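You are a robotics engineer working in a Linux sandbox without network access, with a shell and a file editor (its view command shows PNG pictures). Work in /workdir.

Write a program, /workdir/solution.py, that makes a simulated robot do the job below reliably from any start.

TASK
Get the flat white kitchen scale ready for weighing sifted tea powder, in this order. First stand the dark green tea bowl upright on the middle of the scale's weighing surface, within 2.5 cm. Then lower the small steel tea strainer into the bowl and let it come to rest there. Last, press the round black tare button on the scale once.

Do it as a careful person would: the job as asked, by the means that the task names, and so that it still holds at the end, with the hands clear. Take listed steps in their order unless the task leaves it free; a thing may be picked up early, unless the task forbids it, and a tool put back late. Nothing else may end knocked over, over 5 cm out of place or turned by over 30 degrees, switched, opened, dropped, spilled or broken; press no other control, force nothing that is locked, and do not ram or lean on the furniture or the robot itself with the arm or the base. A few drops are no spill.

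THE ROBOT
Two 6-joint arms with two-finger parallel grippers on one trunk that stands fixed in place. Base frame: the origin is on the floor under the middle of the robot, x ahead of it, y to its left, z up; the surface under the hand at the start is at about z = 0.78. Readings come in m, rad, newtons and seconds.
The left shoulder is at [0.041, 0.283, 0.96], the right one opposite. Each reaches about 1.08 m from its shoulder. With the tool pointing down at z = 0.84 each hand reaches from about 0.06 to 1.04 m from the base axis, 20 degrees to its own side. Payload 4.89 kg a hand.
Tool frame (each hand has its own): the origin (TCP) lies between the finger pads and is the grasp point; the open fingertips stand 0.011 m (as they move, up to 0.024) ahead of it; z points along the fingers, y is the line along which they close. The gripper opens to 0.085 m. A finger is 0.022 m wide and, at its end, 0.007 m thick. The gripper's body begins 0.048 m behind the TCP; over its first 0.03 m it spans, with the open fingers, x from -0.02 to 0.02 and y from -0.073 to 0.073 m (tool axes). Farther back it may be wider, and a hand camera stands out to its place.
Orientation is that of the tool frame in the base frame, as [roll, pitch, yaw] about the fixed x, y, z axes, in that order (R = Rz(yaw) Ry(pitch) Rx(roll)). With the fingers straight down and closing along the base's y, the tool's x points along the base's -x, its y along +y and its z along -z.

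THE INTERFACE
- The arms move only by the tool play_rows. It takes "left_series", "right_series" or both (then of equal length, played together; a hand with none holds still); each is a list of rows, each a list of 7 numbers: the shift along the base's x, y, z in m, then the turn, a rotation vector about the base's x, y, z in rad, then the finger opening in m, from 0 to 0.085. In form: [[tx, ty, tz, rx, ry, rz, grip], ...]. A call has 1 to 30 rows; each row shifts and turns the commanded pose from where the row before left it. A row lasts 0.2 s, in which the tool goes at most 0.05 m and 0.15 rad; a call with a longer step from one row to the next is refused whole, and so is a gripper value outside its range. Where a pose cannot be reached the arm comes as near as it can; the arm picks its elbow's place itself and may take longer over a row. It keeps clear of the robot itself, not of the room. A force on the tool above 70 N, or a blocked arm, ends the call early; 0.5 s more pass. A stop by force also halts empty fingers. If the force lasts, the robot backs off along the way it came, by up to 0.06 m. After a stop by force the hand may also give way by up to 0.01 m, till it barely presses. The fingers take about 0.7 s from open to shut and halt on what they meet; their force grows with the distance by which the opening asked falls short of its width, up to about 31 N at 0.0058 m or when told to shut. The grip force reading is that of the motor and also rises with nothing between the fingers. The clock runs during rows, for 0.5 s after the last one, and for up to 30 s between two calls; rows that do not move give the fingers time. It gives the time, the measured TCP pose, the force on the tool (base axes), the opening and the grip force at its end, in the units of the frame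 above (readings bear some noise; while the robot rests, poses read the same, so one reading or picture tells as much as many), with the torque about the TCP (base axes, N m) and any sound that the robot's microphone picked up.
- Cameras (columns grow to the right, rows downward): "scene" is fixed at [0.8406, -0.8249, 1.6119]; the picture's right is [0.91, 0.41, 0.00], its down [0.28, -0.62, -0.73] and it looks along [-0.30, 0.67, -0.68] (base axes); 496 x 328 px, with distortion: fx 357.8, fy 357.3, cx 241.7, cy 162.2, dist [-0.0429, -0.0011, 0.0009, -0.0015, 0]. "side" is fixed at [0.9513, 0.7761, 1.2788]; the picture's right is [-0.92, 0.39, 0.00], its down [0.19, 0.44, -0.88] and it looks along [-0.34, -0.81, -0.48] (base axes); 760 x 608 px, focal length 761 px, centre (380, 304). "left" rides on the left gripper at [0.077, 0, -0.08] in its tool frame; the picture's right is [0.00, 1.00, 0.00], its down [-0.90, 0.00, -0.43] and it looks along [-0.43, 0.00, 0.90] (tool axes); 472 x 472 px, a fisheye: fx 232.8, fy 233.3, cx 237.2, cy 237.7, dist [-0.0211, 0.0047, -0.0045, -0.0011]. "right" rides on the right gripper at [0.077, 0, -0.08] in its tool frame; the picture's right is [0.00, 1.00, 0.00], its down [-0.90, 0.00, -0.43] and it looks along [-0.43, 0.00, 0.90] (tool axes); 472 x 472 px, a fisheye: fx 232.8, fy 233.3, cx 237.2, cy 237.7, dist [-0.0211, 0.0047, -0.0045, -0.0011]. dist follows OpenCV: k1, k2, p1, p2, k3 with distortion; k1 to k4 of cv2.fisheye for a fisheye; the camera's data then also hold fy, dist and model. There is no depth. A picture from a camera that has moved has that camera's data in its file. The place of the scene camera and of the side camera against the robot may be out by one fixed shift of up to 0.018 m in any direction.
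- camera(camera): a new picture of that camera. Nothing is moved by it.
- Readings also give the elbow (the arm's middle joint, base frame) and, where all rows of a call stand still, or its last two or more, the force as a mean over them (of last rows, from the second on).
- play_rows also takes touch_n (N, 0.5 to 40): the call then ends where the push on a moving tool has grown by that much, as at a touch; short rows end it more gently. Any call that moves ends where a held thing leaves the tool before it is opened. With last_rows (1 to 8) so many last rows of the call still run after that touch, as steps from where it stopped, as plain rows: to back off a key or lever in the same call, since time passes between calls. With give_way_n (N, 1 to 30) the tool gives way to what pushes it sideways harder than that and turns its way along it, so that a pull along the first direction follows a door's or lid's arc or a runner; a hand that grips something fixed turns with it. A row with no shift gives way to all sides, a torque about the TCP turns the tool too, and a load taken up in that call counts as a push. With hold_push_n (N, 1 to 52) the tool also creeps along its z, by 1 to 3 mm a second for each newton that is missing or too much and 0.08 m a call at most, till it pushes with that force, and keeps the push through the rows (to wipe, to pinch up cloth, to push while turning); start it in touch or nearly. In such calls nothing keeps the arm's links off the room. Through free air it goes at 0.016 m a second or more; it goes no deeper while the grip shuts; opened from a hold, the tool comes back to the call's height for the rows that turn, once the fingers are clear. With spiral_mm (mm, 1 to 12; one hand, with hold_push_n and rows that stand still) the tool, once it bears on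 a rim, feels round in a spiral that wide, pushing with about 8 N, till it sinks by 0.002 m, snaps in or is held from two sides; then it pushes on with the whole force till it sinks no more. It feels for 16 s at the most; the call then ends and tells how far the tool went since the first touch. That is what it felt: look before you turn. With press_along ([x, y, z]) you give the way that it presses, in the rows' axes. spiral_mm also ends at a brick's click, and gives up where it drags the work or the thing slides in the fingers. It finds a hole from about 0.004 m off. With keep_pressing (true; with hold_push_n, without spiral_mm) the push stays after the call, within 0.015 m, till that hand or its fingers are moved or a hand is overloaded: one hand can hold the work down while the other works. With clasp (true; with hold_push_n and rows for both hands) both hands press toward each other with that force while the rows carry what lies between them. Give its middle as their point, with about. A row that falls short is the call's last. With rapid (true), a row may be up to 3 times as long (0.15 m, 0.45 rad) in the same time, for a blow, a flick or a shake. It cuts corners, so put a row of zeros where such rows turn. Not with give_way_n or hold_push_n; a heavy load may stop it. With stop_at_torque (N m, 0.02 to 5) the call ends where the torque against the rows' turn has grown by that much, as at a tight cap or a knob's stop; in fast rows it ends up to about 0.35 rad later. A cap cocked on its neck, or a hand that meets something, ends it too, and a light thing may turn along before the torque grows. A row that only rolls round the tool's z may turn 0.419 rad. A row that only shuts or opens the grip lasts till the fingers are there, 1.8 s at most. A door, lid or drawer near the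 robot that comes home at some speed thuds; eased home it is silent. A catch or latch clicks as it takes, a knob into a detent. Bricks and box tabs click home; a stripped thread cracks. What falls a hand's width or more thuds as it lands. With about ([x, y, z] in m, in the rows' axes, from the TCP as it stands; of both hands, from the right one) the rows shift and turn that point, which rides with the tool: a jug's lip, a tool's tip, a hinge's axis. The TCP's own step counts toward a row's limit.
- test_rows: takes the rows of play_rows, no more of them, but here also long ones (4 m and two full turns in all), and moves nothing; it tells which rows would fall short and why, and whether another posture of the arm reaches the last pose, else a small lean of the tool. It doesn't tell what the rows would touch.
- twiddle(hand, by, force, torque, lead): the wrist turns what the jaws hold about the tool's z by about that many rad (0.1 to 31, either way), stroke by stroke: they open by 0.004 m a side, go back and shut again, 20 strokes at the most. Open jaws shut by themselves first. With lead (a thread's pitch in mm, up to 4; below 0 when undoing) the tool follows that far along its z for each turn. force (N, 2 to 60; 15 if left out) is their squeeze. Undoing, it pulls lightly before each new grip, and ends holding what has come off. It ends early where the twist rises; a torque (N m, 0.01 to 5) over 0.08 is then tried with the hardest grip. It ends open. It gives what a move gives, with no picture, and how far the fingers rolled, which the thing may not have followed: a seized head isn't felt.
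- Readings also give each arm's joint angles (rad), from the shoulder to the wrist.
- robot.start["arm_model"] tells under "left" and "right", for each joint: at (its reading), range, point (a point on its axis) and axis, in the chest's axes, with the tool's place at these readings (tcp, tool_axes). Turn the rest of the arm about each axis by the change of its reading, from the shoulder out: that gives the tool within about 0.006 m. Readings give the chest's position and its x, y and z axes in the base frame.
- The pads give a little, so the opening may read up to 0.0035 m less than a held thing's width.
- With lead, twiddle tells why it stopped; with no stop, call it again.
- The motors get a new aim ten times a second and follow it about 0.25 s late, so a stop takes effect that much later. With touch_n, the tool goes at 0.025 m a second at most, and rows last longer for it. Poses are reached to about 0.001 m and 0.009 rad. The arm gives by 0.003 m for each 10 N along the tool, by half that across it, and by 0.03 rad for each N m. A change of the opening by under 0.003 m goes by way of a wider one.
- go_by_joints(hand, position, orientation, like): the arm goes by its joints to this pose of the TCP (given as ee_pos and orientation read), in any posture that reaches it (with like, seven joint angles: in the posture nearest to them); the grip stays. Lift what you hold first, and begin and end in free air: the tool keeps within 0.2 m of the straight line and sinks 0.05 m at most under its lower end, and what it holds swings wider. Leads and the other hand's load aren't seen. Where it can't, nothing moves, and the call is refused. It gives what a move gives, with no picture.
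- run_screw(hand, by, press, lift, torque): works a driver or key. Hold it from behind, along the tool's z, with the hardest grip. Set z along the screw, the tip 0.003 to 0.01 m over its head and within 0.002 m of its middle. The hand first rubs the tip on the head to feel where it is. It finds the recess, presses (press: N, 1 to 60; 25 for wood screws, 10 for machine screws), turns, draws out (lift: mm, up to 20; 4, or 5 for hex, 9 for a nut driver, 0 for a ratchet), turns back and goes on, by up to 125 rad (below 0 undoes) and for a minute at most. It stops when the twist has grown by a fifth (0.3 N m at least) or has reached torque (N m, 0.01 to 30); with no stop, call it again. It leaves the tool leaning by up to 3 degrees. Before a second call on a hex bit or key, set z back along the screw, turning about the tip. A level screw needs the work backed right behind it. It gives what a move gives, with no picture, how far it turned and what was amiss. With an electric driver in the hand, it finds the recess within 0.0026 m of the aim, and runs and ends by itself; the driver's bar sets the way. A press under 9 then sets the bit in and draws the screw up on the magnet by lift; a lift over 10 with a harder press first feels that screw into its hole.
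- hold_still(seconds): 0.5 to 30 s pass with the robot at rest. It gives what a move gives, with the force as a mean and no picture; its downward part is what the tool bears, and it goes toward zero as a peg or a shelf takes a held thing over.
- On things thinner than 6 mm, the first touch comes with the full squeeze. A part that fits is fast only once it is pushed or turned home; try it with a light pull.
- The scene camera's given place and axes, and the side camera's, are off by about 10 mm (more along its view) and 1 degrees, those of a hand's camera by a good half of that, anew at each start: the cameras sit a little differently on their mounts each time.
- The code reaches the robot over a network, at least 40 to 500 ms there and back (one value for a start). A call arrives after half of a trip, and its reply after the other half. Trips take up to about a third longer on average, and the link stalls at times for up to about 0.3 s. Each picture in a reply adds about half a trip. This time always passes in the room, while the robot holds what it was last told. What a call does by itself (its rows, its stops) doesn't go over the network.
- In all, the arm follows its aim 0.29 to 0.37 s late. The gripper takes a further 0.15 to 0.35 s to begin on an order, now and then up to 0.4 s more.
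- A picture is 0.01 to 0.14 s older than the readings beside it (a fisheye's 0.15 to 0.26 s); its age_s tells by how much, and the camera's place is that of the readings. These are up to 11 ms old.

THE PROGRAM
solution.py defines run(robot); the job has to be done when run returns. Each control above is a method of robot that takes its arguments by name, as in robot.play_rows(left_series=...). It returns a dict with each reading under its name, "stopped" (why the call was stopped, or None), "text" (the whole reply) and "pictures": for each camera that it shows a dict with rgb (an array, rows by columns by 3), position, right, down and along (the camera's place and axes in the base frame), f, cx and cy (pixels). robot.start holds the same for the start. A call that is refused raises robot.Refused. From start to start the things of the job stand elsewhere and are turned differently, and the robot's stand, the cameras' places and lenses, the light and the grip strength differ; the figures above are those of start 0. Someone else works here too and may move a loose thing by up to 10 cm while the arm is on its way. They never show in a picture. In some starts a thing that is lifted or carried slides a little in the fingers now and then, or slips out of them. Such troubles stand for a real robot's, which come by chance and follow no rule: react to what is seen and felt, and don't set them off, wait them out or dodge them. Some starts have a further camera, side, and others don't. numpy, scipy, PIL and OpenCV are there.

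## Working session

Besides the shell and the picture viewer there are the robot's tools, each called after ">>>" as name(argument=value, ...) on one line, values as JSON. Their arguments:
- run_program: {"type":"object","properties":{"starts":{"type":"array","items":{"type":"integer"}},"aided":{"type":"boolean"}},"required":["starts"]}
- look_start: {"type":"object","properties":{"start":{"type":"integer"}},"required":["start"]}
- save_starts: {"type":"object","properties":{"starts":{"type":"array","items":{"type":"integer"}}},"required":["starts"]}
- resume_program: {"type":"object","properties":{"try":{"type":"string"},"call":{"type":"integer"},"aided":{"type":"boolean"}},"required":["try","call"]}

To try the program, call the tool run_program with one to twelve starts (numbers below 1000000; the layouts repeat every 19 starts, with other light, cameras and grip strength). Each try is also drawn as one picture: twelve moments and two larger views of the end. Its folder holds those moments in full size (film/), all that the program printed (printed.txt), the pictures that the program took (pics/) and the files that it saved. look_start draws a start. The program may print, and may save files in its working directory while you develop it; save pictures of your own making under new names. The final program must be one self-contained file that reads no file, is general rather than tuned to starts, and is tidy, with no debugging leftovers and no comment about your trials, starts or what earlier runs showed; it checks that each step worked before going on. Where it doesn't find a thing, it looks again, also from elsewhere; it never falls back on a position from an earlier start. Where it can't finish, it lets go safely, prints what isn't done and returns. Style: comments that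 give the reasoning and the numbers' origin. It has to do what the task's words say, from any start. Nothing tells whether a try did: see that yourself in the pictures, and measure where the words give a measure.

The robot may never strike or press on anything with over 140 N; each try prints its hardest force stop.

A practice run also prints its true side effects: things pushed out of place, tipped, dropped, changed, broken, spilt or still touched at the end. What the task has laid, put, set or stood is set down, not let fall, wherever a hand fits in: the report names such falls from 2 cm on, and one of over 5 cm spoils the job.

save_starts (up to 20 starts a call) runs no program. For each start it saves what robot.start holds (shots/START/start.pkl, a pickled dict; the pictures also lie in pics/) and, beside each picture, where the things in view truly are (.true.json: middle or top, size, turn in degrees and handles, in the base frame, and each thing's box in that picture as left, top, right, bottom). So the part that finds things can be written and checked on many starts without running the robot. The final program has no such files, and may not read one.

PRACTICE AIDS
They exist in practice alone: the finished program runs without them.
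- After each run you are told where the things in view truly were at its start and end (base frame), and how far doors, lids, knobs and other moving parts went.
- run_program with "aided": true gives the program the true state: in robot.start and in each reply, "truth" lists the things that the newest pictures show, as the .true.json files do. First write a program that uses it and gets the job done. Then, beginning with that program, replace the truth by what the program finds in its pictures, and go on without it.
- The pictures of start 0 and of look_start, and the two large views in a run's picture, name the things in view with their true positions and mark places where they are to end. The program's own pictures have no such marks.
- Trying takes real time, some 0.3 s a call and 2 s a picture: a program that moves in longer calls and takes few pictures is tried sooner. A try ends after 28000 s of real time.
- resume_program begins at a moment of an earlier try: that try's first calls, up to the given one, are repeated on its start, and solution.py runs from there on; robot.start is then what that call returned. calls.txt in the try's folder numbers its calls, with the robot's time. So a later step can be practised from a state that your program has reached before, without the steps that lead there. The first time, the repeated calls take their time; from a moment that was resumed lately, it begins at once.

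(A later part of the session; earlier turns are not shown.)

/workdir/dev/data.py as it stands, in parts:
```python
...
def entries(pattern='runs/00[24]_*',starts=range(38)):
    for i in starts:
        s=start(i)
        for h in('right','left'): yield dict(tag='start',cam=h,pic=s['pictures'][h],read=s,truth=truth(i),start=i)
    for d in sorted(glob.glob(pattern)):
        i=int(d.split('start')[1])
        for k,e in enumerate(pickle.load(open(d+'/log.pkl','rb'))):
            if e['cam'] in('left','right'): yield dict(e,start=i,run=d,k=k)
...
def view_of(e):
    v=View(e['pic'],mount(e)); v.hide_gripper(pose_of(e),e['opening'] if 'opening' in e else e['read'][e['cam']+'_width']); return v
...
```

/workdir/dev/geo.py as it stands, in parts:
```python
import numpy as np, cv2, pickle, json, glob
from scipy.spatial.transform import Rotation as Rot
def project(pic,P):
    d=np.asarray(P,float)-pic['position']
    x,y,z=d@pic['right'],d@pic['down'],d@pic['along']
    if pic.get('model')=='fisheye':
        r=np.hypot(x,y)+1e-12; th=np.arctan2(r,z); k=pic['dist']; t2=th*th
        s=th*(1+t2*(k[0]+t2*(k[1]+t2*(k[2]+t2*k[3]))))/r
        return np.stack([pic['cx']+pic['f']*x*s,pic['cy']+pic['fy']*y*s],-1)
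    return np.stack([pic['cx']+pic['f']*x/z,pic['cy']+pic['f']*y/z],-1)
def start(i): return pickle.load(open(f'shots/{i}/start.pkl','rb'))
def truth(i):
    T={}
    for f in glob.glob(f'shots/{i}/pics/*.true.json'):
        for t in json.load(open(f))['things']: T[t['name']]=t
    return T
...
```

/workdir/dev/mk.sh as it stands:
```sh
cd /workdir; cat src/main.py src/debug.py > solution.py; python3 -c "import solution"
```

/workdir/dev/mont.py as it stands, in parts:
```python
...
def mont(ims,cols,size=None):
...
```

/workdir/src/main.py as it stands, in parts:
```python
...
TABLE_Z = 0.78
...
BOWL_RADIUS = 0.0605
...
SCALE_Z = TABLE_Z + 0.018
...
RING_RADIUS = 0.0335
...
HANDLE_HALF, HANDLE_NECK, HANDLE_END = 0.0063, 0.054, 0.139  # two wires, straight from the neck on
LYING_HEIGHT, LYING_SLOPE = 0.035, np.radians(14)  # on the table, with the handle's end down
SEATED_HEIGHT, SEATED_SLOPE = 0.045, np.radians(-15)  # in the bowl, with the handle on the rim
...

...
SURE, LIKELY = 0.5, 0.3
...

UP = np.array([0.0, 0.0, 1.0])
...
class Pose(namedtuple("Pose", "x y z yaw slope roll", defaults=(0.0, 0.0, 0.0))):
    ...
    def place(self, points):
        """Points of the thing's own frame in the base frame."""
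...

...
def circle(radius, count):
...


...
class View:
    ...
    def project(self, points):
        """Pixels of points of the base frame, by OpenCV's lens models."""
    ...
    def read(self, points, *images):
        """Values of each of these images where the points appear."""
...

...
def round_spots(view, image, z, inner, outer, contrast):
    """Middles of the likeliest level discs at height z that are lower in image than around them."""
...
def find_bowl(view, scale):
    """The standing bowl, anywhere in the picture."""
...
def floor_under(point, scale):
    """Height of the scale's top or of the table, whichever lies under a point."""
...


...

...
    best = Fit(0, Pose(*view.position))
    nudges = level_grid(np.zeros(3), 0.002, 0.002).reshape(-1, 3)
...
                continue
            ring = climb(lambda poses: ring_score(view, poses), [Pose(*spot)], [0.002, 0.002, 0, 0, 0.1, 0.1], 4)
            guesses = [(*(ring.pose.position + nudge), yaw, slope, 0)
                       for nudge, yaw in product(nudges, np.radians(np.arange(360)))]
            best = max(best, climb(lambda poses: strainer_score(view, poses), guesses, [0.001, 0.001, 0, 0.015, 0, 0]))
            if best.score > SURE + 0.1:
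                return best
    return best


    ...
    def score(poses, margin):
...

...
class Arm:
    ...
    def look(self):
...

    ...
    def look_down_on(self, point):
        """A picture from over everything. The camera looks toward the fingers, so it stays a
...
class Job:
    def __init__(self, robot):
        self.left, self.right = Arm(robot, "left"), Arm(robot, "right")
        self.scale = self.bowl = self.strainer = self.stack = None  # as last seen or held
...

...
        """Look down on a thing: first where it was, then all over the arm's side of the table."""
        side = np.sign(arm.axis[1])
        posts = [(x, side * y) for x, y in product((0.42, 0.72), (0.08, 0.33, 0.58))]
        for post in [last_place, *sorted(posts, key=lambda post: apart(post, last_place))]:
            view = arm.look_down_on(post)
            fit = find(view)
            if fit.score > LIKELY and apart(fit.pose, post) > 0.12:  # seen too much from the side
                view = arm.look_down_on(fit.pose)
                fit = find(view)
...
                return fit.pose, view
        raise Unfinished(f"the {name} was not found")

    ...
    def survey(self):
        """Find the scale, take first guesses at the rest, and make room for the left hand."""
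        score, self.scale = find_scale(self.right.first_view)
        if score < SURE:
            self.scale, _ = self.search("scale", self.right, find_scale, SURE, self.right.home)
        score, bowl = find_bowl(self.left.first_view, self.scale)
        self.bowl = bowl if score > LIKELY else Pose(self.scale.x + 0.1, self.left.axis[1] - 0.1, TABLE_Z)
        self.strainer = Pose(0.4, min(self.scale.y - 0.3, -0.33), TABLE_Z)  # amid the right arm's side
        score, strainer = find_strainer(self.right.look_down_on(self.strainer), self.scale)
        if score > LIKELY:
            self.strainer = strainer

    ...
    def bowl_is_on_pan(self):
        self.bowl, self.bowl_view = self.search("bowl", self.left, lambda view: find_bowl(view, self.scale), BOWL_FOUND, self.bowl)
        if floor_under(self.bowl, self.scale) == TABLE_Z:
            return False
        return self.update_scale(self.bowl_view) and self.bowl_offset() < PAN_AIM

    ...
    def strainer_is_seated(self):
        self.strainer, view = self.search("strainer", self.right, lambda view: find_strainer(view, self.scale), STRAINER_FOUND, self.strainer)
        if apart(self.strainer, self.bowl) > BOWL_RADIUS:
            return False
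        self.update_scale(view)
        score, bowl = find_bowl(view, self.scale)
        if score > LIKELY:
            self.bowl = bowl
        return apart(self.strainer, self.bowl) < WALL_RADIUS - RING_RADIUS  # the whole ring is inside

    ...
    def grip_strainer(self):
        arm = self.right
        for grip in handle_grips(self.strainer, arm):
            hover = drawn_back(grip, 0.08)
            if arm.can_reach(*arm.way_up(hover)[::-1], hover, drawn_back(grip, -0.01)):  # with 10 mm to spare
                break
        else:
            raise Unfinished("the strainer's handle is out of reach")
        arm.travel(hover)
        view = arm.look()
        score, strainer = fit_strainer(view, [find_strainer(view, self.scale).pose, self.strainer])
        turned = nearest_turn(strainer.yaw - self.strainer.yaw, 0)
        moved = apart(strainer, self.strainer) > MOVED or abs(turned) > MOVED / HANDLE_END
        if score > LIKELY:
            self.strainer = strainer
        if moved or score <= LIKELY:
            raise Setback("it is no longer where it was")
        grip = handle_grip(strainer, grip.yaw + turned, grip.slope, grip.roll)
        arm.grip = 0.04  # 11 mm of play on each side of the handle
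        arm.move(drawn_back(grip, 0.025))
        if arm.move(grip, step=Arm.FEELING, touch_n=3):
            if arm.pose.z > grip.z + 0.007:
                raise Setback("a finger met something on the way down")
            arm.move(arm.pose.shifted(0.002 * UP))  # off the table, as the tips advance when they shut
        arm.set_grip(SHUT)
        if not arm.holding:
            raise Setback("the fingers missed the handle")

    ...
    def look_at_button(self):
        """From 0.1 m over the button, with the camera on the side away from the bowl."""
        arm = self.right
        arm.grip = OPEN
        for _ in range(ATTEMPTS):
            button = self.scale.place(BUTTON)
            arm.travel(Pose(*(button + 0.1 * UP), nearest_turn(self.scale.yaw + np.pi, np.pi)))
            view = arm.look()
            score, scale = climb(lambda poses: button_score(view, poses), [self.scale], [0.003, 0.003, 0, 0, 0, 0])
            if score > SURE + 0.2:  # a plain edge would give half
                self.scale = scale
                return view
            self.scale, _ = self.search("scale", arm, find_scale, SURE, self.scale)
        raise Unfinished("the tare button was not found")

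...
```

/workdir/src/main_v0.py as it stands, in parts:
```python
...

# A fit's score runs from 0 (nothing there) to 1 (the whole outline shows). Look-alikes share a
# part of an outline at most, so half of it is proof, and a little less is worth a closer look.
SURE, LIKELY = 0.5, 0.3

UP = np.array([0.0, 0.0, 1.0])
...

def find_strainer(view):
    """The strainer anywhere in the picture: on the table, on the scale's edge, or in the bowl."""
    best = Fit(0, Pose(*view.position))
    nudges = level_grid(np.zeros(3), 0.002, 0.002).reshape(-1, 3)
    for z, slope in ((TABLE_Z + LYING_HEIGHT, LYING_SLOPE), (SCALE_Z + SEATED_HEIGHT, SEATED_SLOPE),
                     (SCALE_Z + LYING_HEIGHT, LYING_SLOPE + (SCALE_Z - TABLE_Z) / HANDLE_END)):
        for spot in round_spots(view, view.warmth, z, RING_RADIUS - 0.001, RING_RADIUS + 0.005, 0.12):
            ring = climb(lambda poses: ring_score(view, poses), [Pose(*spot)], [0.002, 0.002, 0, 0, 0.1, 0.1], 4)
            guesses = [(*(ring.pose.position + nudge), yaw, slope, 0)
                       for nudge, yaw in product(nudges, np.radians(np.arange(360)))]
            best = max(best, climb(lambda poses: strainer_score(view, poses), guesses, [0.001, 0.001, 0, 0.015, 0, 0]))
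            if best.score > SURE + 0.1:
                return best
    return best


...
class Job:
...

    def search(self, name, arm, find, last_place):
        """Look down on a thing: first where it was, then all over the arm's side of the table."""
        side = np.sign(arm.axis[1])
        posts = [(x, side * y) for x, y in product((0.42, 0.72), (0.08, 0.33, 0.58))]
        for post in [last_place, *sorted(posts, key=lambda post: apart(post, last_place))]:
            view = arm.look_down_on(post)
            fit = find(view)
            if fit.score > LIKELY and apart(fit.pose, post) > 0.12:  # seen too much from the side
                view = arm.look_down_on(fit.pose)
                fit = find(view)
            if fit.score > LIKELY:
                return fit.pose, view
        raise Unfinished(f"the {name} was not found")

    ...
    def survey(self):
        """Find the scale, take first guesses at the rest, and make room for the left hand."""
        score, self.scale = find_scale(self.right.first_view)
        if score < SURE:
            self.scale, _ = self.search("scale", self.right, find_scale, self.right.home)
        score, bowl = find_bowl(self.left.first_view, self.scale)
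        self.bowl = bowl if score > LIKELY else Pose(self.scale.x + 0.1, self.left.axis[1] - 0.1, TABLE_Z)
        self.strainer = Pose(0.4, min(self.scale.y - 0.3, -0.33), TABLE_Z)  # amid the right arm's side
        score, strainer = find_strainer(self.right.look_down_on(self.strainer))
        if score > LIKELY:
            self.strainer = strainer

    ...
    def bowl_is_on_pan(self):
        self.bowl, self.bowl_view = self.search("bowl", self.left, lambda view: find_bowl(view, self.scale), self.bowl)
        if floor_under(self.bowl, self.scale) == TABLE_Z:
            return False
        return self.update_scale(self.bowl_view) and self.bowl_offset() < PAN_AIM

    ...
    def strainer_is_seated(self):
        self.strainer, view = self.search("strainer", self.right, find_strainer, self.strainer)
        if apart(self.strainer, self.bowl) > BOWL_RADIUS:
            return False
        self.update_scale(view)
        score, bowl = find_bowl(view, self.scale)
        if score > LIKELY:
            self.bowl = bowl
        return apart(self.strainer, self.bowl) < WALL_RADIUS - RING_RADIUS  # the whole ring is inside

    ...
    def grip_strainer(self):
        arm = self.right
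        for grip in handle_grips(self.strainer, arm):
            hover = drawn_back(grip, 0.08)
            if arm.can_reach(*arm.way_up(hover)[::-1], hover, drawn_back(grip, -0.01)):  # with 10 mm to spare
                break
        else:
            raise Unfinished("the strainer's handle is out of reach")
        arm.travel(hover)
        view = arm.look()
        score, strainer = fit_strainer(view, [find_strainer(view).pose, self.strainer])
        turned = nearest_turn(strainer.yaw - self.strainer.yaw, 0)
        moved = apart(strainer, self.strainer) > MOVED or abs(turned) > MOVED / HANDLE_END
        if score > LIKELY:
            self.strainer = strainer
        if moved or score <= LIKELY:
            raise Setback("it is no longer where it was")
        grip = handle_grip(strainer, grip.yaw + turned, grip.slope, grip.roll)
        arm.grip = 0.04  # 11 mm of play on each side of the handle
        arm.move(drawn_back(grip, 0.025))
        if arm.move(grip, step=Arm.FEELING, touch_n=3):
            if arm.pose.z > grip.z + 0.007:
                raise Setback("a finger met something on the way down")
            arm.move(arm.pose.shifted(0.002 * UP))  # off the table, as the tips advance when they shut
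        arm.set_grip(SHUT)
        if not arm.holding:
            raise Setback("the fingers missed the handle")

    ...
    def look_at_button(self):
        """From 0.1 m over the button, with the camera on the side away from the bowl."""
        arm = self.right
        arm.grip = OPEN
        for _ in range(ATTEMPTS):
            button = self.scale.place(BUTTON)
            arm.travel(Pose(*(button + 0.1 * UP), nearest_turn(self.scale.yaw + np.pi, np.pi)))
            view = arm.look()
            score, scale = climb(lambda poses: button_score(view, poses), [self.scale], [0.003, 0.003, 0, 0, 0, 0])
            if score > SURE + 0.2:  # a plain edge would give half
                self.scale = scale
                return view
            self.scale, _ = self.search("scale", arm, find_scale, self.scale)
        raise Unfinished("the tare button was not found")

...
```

View /workdir/dev/v.png

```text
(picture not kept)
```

```bash
cd /workdir && cp src/main.py src/main_v0.py && python3 - <<'E'
import re
s=open('src/main.py').read()
def rep(a,b,n=1):
    global s
    assert s.count(a)==n,(a,s.count(a))
    s=s.replace(a,b)
rep('''# A fit's score runs from 0 (nothing there) to 1 (the whole outline shows). Look-alikes share a
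# part of an outline at most, so half of it is proof, and a little less is worth a closer look.
SURE, LIKELY = 0.5, 0.3
''','''# A fit's score runs from 0 (nothing there) to 1 (the whole outline shows). Half of an outline is
# proof of a thing that is known to be near, and a little less is worth a closer look.
SURE, LIKELY = 0.5, 0.3
# In a search, a fit has to beat the look-alikes: a dark jar matches half of the bowl's rim, and a
# small dish matches the strainer's ring, which makes a third of its score.
BOWL_FOUND, STRAINER_FOUND = 0.6, 0.42
''')
rep('''def find_strainer(view):
    """The strainer anywhere in the picture: on the table, on the scale's edge, or in the bowl."""''','''def find_strainer(view, scale):
    """The strainer anywhere in the picture: on the table, in the bowl, or on the scale's edge."""''')
rep('''    for z, slope in ((TABLE_Z + LYING_HEIGHT, LYING_SLOPE), (SCALE_Z + SEATED_HEIGHT, SEATED_SLOPE),
                     (SCALE_Z + LYING_HEIGHT, LYING_SLOPE + (SCALE_Z - TABLE_Z) / HANDLE_END)):
        for spot in round_spots(view, view.warmth, z, RING_RADIUS - 0.001, RING_RADIUS + 0.005, 0.12):
''','''    for floor, height, slope in ((TABLE_Z, LYING_HEIGHT, LYING_SLOPE), (SCALE_Z, SEATED_HEIGHT, SEATED_SLOPE),
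                                 (SCALE_Z, LYING_HEIGHT, LYING_SLOPE + (SCALE_Z - TABLE_Z) / HANDLE_END)):
        for spot in round_spots(view, view.warmth, floor + height, RING_RADIUS - 0.001, RING_RADIUS + 0.005, 0.12):
            if floor_under(spot, scale) != floor:
                continue
''')
rep('''def search(self, name, arm, find, last_place):''','''def search(self, name, arm, find, enough, last_place):''')
rep('''            if fit.score > LIKELY:
                return fit.pose, view''','''            if fit.score > enough:
                return fit.pose, view''')
rep('self.search("scale", self.right, find_scale, self.right.home)','self.search("scale", self.right, find_scale, SURE, self.right.home)')
rep('self.search("scale", arm, find_scale, self.scale)','self.search("scale", arm, find_scale, SURE, self.scale)')
rep('find_strainer(self.right.look_down_on(self.strainer))','find_strainer(self.right.look_down_on(self.strainer), self.scale)')
rep('lambda view: find_bowl(view, self.scale), self.bowl)','lambda view: find_bowl(view, self.scale), BOWL_FOUND, self.bowl)')
rep('self.search("strainer", self.right, find_strainer, self.strainer)','self.search("strainer", self.right, lambda view: find_strainer(view, self.scale), STRAINER_FOUND, self.strainer)')
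rep('[find_strainer(view).pose, self.strainer]','[find_strainer(view, self.scale).pose, self.strainer]')
rep('''        self.bowl_watch = None
''','''        self.bowl_view = None  # the latest look down on the bowl
        self.bowl_watch = None  # how the waiting left hand sees the bowl on the scale
        self.held_at = None  # the right hand's pose to which self.strainer belongs while it is held
''')
open('src/main.py','w').write(s)
E
bash dev/mk.sh
```

```text
(no output)
```

>>> run_program(starts=[2], aided=true)

```text
start 2: the program ran to its end; ended at 133 s after 72 calls; force stops 0; side effects: none; picture: runs/006_start2/film.png
truly, at the start (base frame, m): tea bowl middle [0.926, 0.455, 0.81], turned -178.0 degrees; kitchen scale pan top [0.748, 0.02, 0.798], turned -90.0 degrees; tea strainer middle [0.378, -0.185, 0.804], turned 102.0 degrees; kitchen scale tare button middle [0.644, -0.035, 0.799], slid to -0.0 (shut 0.0, open 0.002); plastic cup middle [0.682, 0.329, 0.926], turned -90.0 degrees; plastic cup middle [0.682, 0.329, 0.921], turned -90.0 degrees; plastic cup middle [0.682, 0.329, 0.916], turned -90.0 degrees; plastic cup middle [0.682, 0.329, 0.911], turned -90.0 degrees; plastic cup middle [0.682, 0.329, 0.906], turned -90.0 degrees; plastic cup middle [0.682, 0.329, 0.901], turned -90.0 degrees; plastic cup middle [0.682, 0.329, 0.896], turned -90.0 degrees; plastic cup middle [0.682, 0.329, 0.891], turned -90.0 degrees; plastic cup middle [0.682, 0.329, 0.886], turned -90.0 degrees; plastic cup middle [0.682, 0.329, 0.881], turned -90.0 degrees; plastic cup middle [0.682, 0.329, 0.876], turned -90.0 degrees; plastic cup middle [0.682, 0.329, 0.872], turned -90.0 degrees
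truly, at the end (base frame, m): tea bowl middle [0.75, 0.012, 0.828], turned 143.0 degrees; kitchen scale pan top [0.748, 0.02, 0.798], turned -90.0 degrees; tea strainer middle [0.747, -0.034, 0.857], turned 89.0 degrees; kitchen scale tare button middle [0.644, -0.035, 0.799], slid to -0.0 (shut 0.0, open 0.002); plastic cup middle [0.682, 0.329, 0.926], turned -90.0 degrees; plastic cup middle [0.682, 0.329, 0.921], turned -90.0 degrees; plastic cup middle [0.682, 0.329, 0.916], turned -90.0 degrees; plastic cup middle [0.682, 0.329, 0.911], turned -90.0 degrees; plastic cup middle [0.682, 0.329, 0.906], turned -90.0 degrees; plastic cup middle [0.682, 0.329, 0.901], turned -90.0 degrees; plastic cup middle [0.682, 0.329, 0.896], turned -90.0 degrees; plastic cup middle [0.682, 0.329, 0.891], turned -90.0 degrees; plastic cup middle [0.682, 0.329, 0.886], turned -90.0 degrees; plastic cup middle [0.682, 0.329, 0.881], turned -90.0 degrees; plastic cup middle [0.682, 0.329, 0.876], turned -90.0 degrees; plastic cup middle [0.682, 0.329, 0.872], turned -90.0 degrees
truly, parts that move: kitchen scale tare button slides from 0 (shut) to 2 (open) mm: -0 at the start, -0 to -0 on the way, -0 at the end
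Trying the bowl again: a finger met something on the way down.
Done: the bowl stands 8 mm from the middle of the scale, the strainer rests in it, and tare is pressed.
```

```bash
cd /workdir && cut -c1-230 runs/006_start2/trace.txt
```

```text
   0.0 l __init__<__init__ [0.444 0.399 1.155 | 180 -0 0] w=0.0854 F=[-0.3, 0.6, 0.4] T=[0.01, -0.01, 0.06]  
   look 0 left 1.0 ('bowl', [0.926, 0.455, 0.81], -178.0, 0) ('strainer', [0.378, -0.185, 0.804], 102.0, 0)
   0.0 r __init__<__init__ [0.473 -0.037 1.129 | 180 -0 0] w=0.0852 F=[0.9, 0.2, 0.3] T=[0.02, -0.03, 0.02]  
   look 1 right 1.0 ('bowl', [0.926, 0.455, 0.81], -178.0, 0) ('strainer', [0.378, -0.185, 0.804], 102.0, 0)
      find_scale 0.82 [0.729 0.015 0.798 | -0 0 0]
      find_bowl 0.32 [0.513 0.091 0.837 | 0 0 0]
   3.3 r travel<look_down_on [0.438 -0.329 1.070 | 180 -0 -0] w=0.0852 F=[0.4, -0.7, -0.6] T=[0.01, -0.01, 0.03]  
   look 2 right 1.0 ('bowl', [0.926, 0.455, 0.81], -178.0, 0) ('strainer', [0.378, -0.185, 0.804], 102.0, 0)
      find_strainer 0.92 [0.370 -0.145 0.815 | 103 14 0]
   7.1 l travel<look_down_on [0.553 0.092 1.070 | 180 0 -0] w=0.0854 F=[0.3, 1.3, -0.2] T=[-0.02, 0.0, 0.0]  
   look 3 left 1.0 ('bowl', [0.926, 0.455, 0.81], -178.0, 0) ('strainer', [0.378, -0.185, 0.804], 102.0, 0)
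      find_bowl 0.32 [0.875 0.068 0.837 | 0 0 0]
  10.0 l travel<look_down_on [0.779 0.121 1.068 | 180 0 0] w=0.0854 F=[0.7, -0.5, -0.3] T=[0.0, 0.0, 0.01]  
   look 4 left 1.0 ('bowl', [0.926, 0.455, 0.81], -178.0, 0) ('strainer', [0.378, -0.185, 0.804], 102.0, 0)
      find_bowl 0.65 [0.923 0.454 0.837 | 0 0 0]
      find_stack [0.68197945 0.33064959 0.78      ]
  15.1 l travel<move_bowl [0.924 0.398 0.918 | 180 -0 -4] w=0.0854 F=[0.3, 0.8, -0.2] T=[0.0, 0.0, 0.0]  
   look 5 left 1.0 ('bowl', [0.926, 0.455, 0.81], -178.0, 0) ('strainer', [0.378, -0.185, 0.804], 102.0, 0)
      find_bowl 0.93 [0.926 0.456 0.837 | 0 0 0]
      fit_bowl 0.96 [0.928 0.455 0.833 | 0 -0 5]
  17.0 l grip_bowl<move_bowl [0.926 0.398 0.876 | 180 -0 -4] w=0.0503 F=[-0.4, -0.5, -0.1] T=[-0.02, -0.02, 0.02]  
  19.2 l grip_bowl<move_bowl [0.927 0.399 0.858 | 180 -0 -4] w=0.0503 F=[0.1, -0.2, 2.0] T=[0.04, 0.01, -0.02] stopped in row 6 (left hand): the force on the tool changed by as much as w 
PRINT Trying the bowl again: a finger met something on the way down.
  20.6 l rise_to<back_off [0.926 0.398 0.933 | 180 -0 -4] w=0.0503 F=[0.5, -0.3, 0.2] T=[-0.01, -0.01, -0.02]  
  22.9 l travel<look_down_on [0.838 0.451 1.072 | 180 0 0] w=0.0851 F=[-1.2, 1.3, 0.0] T=[0.01, 0.01, 0.0]  
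   look 6 left 1.0 ('bowl', [0.865, 0.408, 0.81], 178.0, 0) ('strainer', [0.378, -0.185, 0.804], 102.0, 0)
      find_bowl 0.89 [0.863 0.409 0.837 | 0 0 0]
      find_stack [0.68431294 0.32421633 0.78      ]
  27.4 l travel<move_bowl [0.892 0.360 0.915 | 210 0 -4] w=0.0851 F=[0.4, 0.2, 0.1] T=[0.0, 0.03, 0.02]  
   look 7 left 1.0 ('bowl', [0.865, 0.408, 0.81], 178.0, 0) ('strainer', [0.378, -0.185, 0.804], 102.0, 0)
      find_bowl 0.91 [0.864 0.409 0.837 | 0 0 0]
      fit_bowl 0.94 [0.865 0.411 0.829 | 0 3 6]
  29.8 l grip_bowl<move_bowl [0.893 0.360 0.877 | 210 0 -4] w=0.0504 F=[-0.5, 0.7, -0.4] T=[0.0, 0.0, 0.0]  
  32.5 l grip_bowl<move_bowl [0.891 0.361 0.837 | 210 -0 -4] w=0.0504 F=[0.5, 0.5, -0.3] T=[-0.01, 0.0, -0.03]  
  35.0 l set_grip<grip_bowl [0.891 0.361 0.836 | 210 -0 -4] w=0.0047 F=[-0.19, 0.07, 0.06] T=[-0.05, -0.01, 0.02]  
  37.3 l move_bowl<repeat [0.893 0.361 0.887 | 210 -0 -4] w=0.0047 F=[-0.6, 0.3, -3.3] T=[-0.14, -0.09, 0.0]  
   look 8 left 1.0 ('bowl', [0.868, 0.41, 0.855], 172.0, 2) ('strainer', [0.378, -0.185, 0.804], 102.0, 0)
      fit_bowl 0.79 [0.870 0.416 0.874 | 0 -5 5]
  43.2 l move_bowl<repeat [0.747 -0.042 0.896 | 179 -0 -4] w=0.0047 F=[-0.8, 0.3, -2.5] T=[-0.13, 0.05, -0.01]  
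   look 9 left 1.0 ('bowl', [0.751, 0.013, 0.864], 142.0, 3) ('strainer', [0.378, -0.185, 0.804], 102.0, 0)
      fit_scale 0.72 [0.732 0.019 0.798 | -0 0 0]
      fit_bowl 0.76 [0.753 0.012 0.880 | 0 -5 16]
  45.0 l set_bowl_down<move_bowl [0.746 -0.042 0.895 | 180 0 -4] w=0.0047 F=[0.4, -0.1, -2.9] T=[-0.16, 0.02, 0.01]  
  46.3 l upward_force<lower_until_borne [0.746 -0.042 0.895 | 180 0 -4] w=0.0047 F=[-0.01, -0.34, -2.68] T=[-0.14, -0.01, -0.02]  
  49.8 l lower_until_borne<set_bowl_down [0.746 -0.043 0.864 | 180 0 -4] w=0.0047 F=[0.1, 1.1, -2.4] T=[-0.18, -0.01, -0.01] stopped in row 14 (left hand): the force on the tool changed by as much as  
  51.0 l upward_force<lower_until_borne [0.746 -0.043 0.865 | 180 0 -4] w=0.0047 F=[0.23, -0.18, -3.0] T=[-0.16, 0.0, -0.02]  
  52.4 l lower_until_borne<set_bowl_down [0.746 -0.043 0.864 | 180 -0 -4] w=0.0047 F=[-0.4, -0.4, -1.0] T=[-0.07, -0.01, 0.02]  
  53.6 l upward_force<lower_until_borne [0.746 -0.043 0.864 | 180 -0 -4] w=0.0047 F=[-0.01, 0.05, -1.38] T=[-0.08, -0.02, 0.02]  
  55.7 l set_grip<release [0.746 -0.043 0.863 | 180 -0 -4] w=0.0348 F=[0.03, -0.18, -0.06] T=[-0.02, -0.01, 0.04]  
  57.6 l release<set_bowl_down [0.748 -0.042 0.923 | 180 -0 -4] w=0.0348 F=[1.1, 0.3, 0.5] T=[-0.01, -0.02, -0.03]  
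  59.9 l travel<look_down_on [0.740 0.040 1.072 | 180 0 -0] w=0.0849 F=[0.1, 0.6, -0.3] T=[0.02, 0.01, 0.0]  
   look 10 left 1.0 ('bowl', [0.75, 0.012, 0.828], 143.0, 0) ('strainer', [0.378, -0.185, 0.804], 102.0, 0)
      find_bowl 0.93 [0.749 0.014 0.855 | 0 0 0]
      fit_scale 0.86 [0.730 0.019 0.798 | -0 0 0]
  63.3 l travel<look_down_on [0.787 0.343 1.070 | 180 -0 0] w=0.0849 F=[0.1, -0.6, 0.6] T=[-0.02, 0.0, 0.01]  
   look 11 left 1.0 ('bowl', [0.75, 0.012, 0.828], 143.0, 0) ('strainer', [0.378, -0.185, 0.804], 102.0, 0)
      find_bowl 0.73 [0.748 0.015 0.855 | 0 0 0]
  66.0 r travel<look_down_on [0.407 -0.145 1.068 | 180 -0 0] w=0.0852 F=[-0.5, -0.6, -0.2] T=[0.0, 0.01, 0.0]  
   look 12 right 1.0 ('bowl', [0.75, 0.012, 0.828], 143.0, 0) ('strainer', [0.378, -0.185, 0.804], 102.0, 0)
      find_strainer 0.89 [0.371 -0.144 0.815 | 102 14 0]
  71.2 r travel<grip_strainer [0.389 -0.232 0.888 | 102 -0 0] w=0.0852 F=[0.3, 0.0, 0.1] T=[0.01, 0.01, -0.02]  
   look 13 right 1.0 ('bowl', [0.75, 0.012, 0.828], 143.0, 0) ('strainer', [0.378, -0.185, 0.804], 102.0, 0)
      find_strainer 0.99 [0.370 -0.141 0.815 | 102 14 0]
      fit_strainer 1.00 [0.371 -0.140 0.820 | 101 15 -0]
  73.9 r grip_strainer<move_strainer [0.389 -0.229 0.836 | 101 0 -0] w=0.0398 F=[-0.3, 0.3, 0.5] T=[0.0, 0.03, 0.01]  
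  76.9 r grip_strainer<move_strainer [0.388 -0.229 0.807 | 101 0 -0] w=0.0398 F=[0.4, -0.7, -0.4] T=[-0.01, 0.0, -0.01]  
  79.3 r set_grip<grip_strainer [0.388 -0.229 0.807 | 101 0 -0] w=0.0181 F=[0.06, -0.08, -0.06] T=[-0.02, 0.0, 0.02]  
  81.2 r move_strainer<repeat [0.388 -0.229 0.842 | 101 -0 0] w=0.0181 F=[0.1, -0.4, -0.4] T=[0.0, 0.02, 0.02]  
   look 14 right 1.0 ('bowl', [0.75, 0.012, 0.828], 143.0, 0) ('strainer', [0.379, -0.185, 0.838], 102.0, 1)
      fit_strainer 0.77 [0.373 -0.145 0.853 | 100 29 3]
  86.4 r carry_strainer<move_strainer [0.748 -0.241 0.842 | 89 0 -0] w=0.0181 F=[0.4, 0.3, 0.2] T=[-0.02, 0.02, 0.0]  
   look 15 left 1.0 ('bowl', [0.75, 0.012, 0.828], 143.0, 0) ('strainer', [0.748, -0.196, 0.838], 90.0, 0)
      find_bowl 0.73 [0.748 0.014 0.855 | 0 0 0]
   look 16 right 1.0 ('bowl', [0.75, 0.012, 0.828], 143.0, 0) ('strainer', [0.748, -0.196, 0.838], 90.0, 0)
      fit_strainer 0.56 [0.751 -0.155 0.854 | 88 27 3]
  89.8 r carry_strainer<move_strainer [0.746 -0.193 0.947 | 89 -34 -3] w=0.0181 F=[0.1, 0.3, 0.3] T=[-0.03, -0.01, 0.02]  
   look 17 right 1.0 ('bowl', [0.75, 0.012, 0.828], 143.0, 0) ('strainer', [0.747, -0.159, 0.916], 89.0, 37)
      fit_strainer 0.38 [0.749 -0.116 0.903 | 89 -12 0]
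  92.8 r carry_strainer<move_strainer [0.747 -0.059 0.951 | 90 -34 -4] w=0.0181 F=[-0.6, -0.5, 0.1] T=[-0.05, 0.02, -0.01]  
   look 18 right 1.0 ('bowl', [0.75, 0.012, 0.828], 143.0, 0) ('strainer', [0.748, -0.024, 0.921], 90.0, 37)
      fit_strainer 0.52 [0.751 0.018 0.903 | 88 -17 3]
  94.6 r upward_force<lower_until_borne [0.748 -0.059 0.951 | 90 -34 -4] w=0.0181 F=[-0.13, -0.01, -0.12] T=[-0.02, 0.02, -0.03]  
  99.3 r lower_until_borne<move_strainer [0.747 -0.059 0.901 | 90 -34 -4] w=0.0181 F=[-0.4, 0.2, 0.0] T=[-0.03, 0.01, 0.02] stopped in row 19 (right hand): the force on the tool changed by as much as 
 100.5 r upward_force<lower_until_borne [0.747 -0.059 0.901 | 90 -34 -4] w=0.0181 F=[0.02, -0.33, 0.06] T=[-0.02, -0.01, 0.0]  
 101.8 r lower_until_borne<move_strainer [0.747 -0.059 0.901 | 90 -34 -4] w=0.0181 F=[-0.1, -0.5, -1.4] T=[-0.02, 0.01, -0.01]  
 103.1 r upward_force<lower_until_borne [0.747 -0.059 0.901 | 90 -34 -4] w=0.0181 F=[0.05, 0.05, -0.4] T=[-0.02, 0.02, 0.03]  
 104.3 r lower_until_borne<move_strainer [0.747 -0.058 0.901 | 90 -34 -3] w=0.0181 F=[0.6, -2.1, 2.2] T=[0.14, 0.01, 0.0]  
 105.6 r upward_force<lower_until_borne [0.747 -0.058 0.900 | 90 -34 -4] w=0.0181 F=[-0.73, -0.86, 2.9] T=[0.21, 0.1, 0.05]  
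 107.7 r set_grip<release [0.746 -0.058 0.900 | 90 -34 -4] w=0.0486 F=[0.12, -0.04, 0.52] T=[0.02, -0.02, 0.01]  
 109.6 r release<move_strainer [0.746 -0.058 0.959 | 90 -34 -4] w=0.0486 F=[0.4, 1.5, 1.2] T=[-0.02, -0.02, -0.02]  
 114.9 r travel<look_down_on [0.729 -0.019 1.071 | 180 -0 0] w=0.0851 F=[-0.5, -0.6, 0.8] T=[0.0, 0.03, 0.04]  
   look 19 right 1.0 ('bowl', [0.75, 0.012, 0.828], 143.0, 0) ('strainer', [0.747, -0.034, 0.857], 89.0, 32)
      find_strainer 0.42 [0.745 0.004 0.843 | 93 -15 0]
      fit_scale 0.85 [0.733 0.017 0.798 | -0 0 0]
      find_bowl 0.91 [0.751 0.012 0.855 | 0 0 0]
 118.8 r travel<look_at_button [0.646 -0.037 0.900 | 180 0 -0] w=0.0851 F=[0.2, 0.6, 0.0] T=[0.02, 0.0, -0.01]  
   look 20 right 1.0 ('bowl', [0.75, 0.012, 0.828], 143.0, 0) ('strainer', [0.747, -0.034, 0.857], 89.0, 32)
 121.7 r set_grip<push_button [0.646 -0.037 0.900 | 180 0 -0] w=0.0 F=[0.11, -0.02, 0.12] T=[-0.02, -0.02, 0.03]  
 123.6 r push_button<press_tare [0.643 -0.038 0.838 | 180 -0 0] w=0.0 F=[-0.4, 0.1, -0.3] T=[-0.04, -0.03, -0.01]  
 129.3 r push_button<press_tare [0.643 -0.036 0.843 | 180 -0 0] w=0.0 F=[-0.4, 0.7, -0.2] T=[0.01, -0.01, 0.01]  click
 130.8 r travel<look_at_button [0.643 -0.037 0.901 | 180 -0 0] w=0.0852 F=[-0.2, -0.4, -0.7] T=[-0.01, 0.05, -0.04]  
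   look 21 right 1.0 ('bowl', [0.75, 0.012, 0.828], 143.0, 0) ('strainer', [0.747, -0.034, 0.857], 89.0, 32)
      display_shows_zero True
 133.2 r rise_to<run [0.643 -0.037 1.071 | 180 -0 0] w=0.0852 F=[-0.3, 0.0, 0.1] T=[0.0, 0.0, 0.0]  
PRINT Done: the bowl stands 8 mm from the middle of the scale, the strainer rests in it, and tare is pressed.
```

View /workdir/runs/006_start2/film.png

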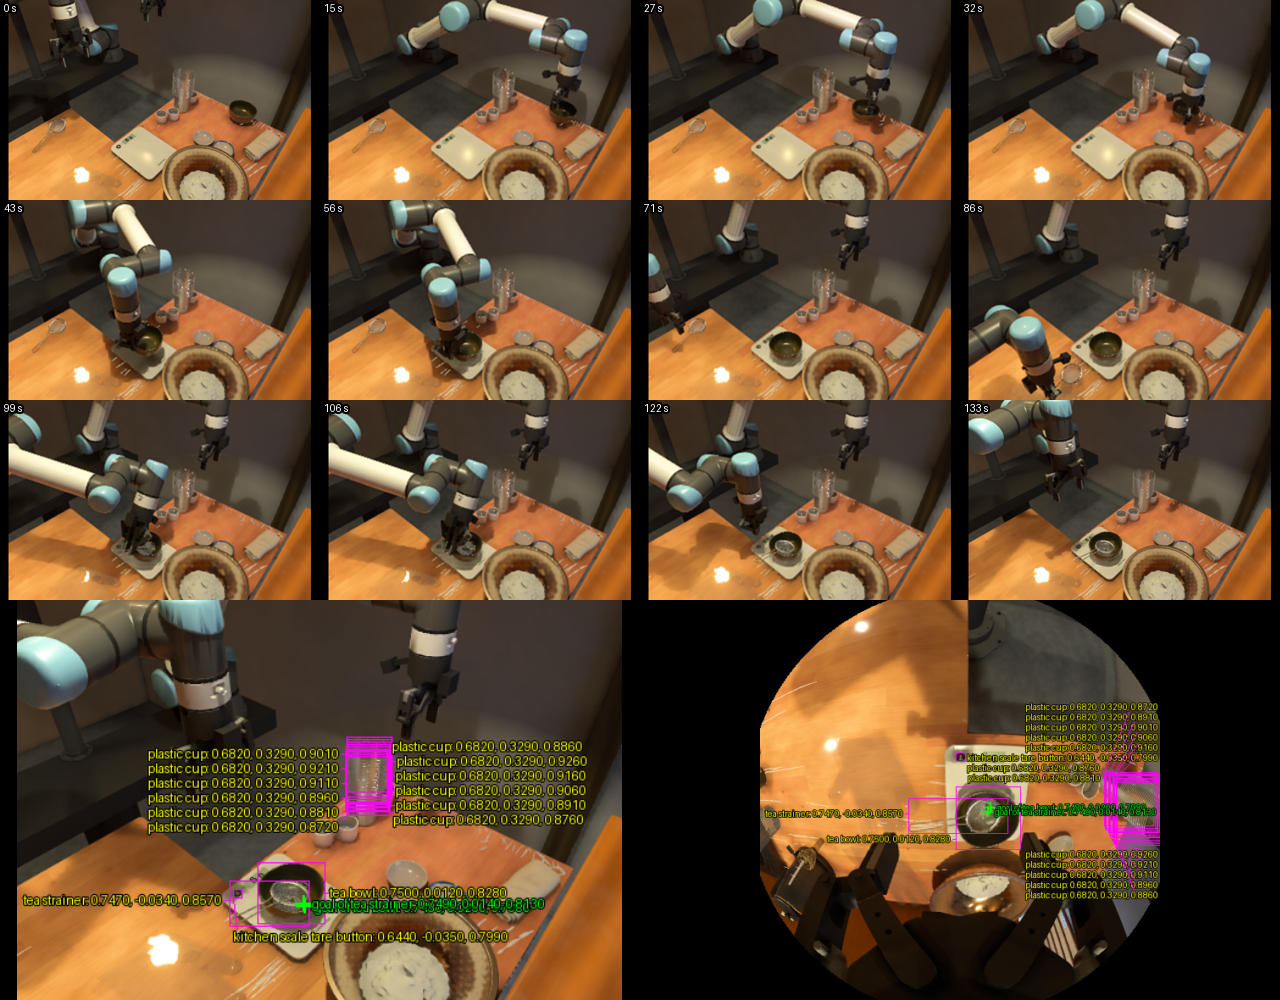

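```bash
cd /workdir && cat > dev/show.py <<'E'
# usage: show.py run k k k ...   (overlay fits: green; truth: red)
from data import *
run=glob.glob('runs/'+sys.argv[1])[0]; L=pickle.load(open(run+'/log.pkl','rb'))
ks=[int(a) for a in sys.argv[2:] if a.isdigit()] or range(len(L)); plain='p' in sys.argv
ST=np.r_[circle(RING_RADIUS,24),np.linspace([-HANDLE_NECK,HANDLE_HALF,0],[-HANDLE_END,HANDLE_HALF,0],10),np.linspace([-HANDLE_NECK,-HANDLE_HALF,0],[-HANDLE_END,-HANDLE_HALF,0],10)]
SC=np.array([(x*.11,y*.085,0) for x in np.linspace(-1,1,9) for y in np.linspace(-1,1,9) if max(abs(x),abs(y))==1])
Z=1.5 if len(ks)<=4 else 1 if len(ks)<=9 else .8
ims=[]
for k in ks:
    e=L[k]; v=view_of(e); im=e['pic']['rgb'][:,:,::-1].copy()
    im=cv2.resize(im,None,fx=Z,fy=Z,interpolation=cv2.INTER_CUBIC)
    def draw(pts,c):
        for p in v.project(pts): cv2.circle(im,tuple(int(round((x+.5)*Z-.5)) for x in p),1,c,-1)
    if not plain:
      cs,_=cv2.findContours(cv2.resize(v.usable,im.shape[1::-1]).astype(np.uint8),cv2.RETR_LIST,cv2.CHAIN_APPROX_NONE); cv2.drawContours(im,cs,-1,(255,0,0),1)
      for n,r in e.get('fits',[]):
        if 'bowl' in n: draw(Pose(*r[1]).place(circle(BOWL_RADIUS,36)),(0,255,0))
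        if 'strainer' in n: draw(Pose(*r[1]).place(ST),(0,255,0))
        if 'scale' in n: draw(Pose(*r[1]).place(SC),(255,255,0))
      t=e['truth'].get('tea strainer')
      if t and e['cam']=='right':
        draw(Pose(*t['handles'][0],np.radians(t['yaw']),np.radians(14-t['tilt'])).place(ST+[.087,0,0]),(0,0,255))
    cv2.putText(im,f"{k} {e['tag'][:28]}",(5,16),0,.5,(0,255,255),1); ims.append(im)
cv2.imwrite('dev/v.png',mont(ims,2 if len(ks)<=4 else 3 if len(ks)<=9 else 4))
E
python3 dev/show.py 006_start2 14 16 18 19
```

```text
(no output)
```

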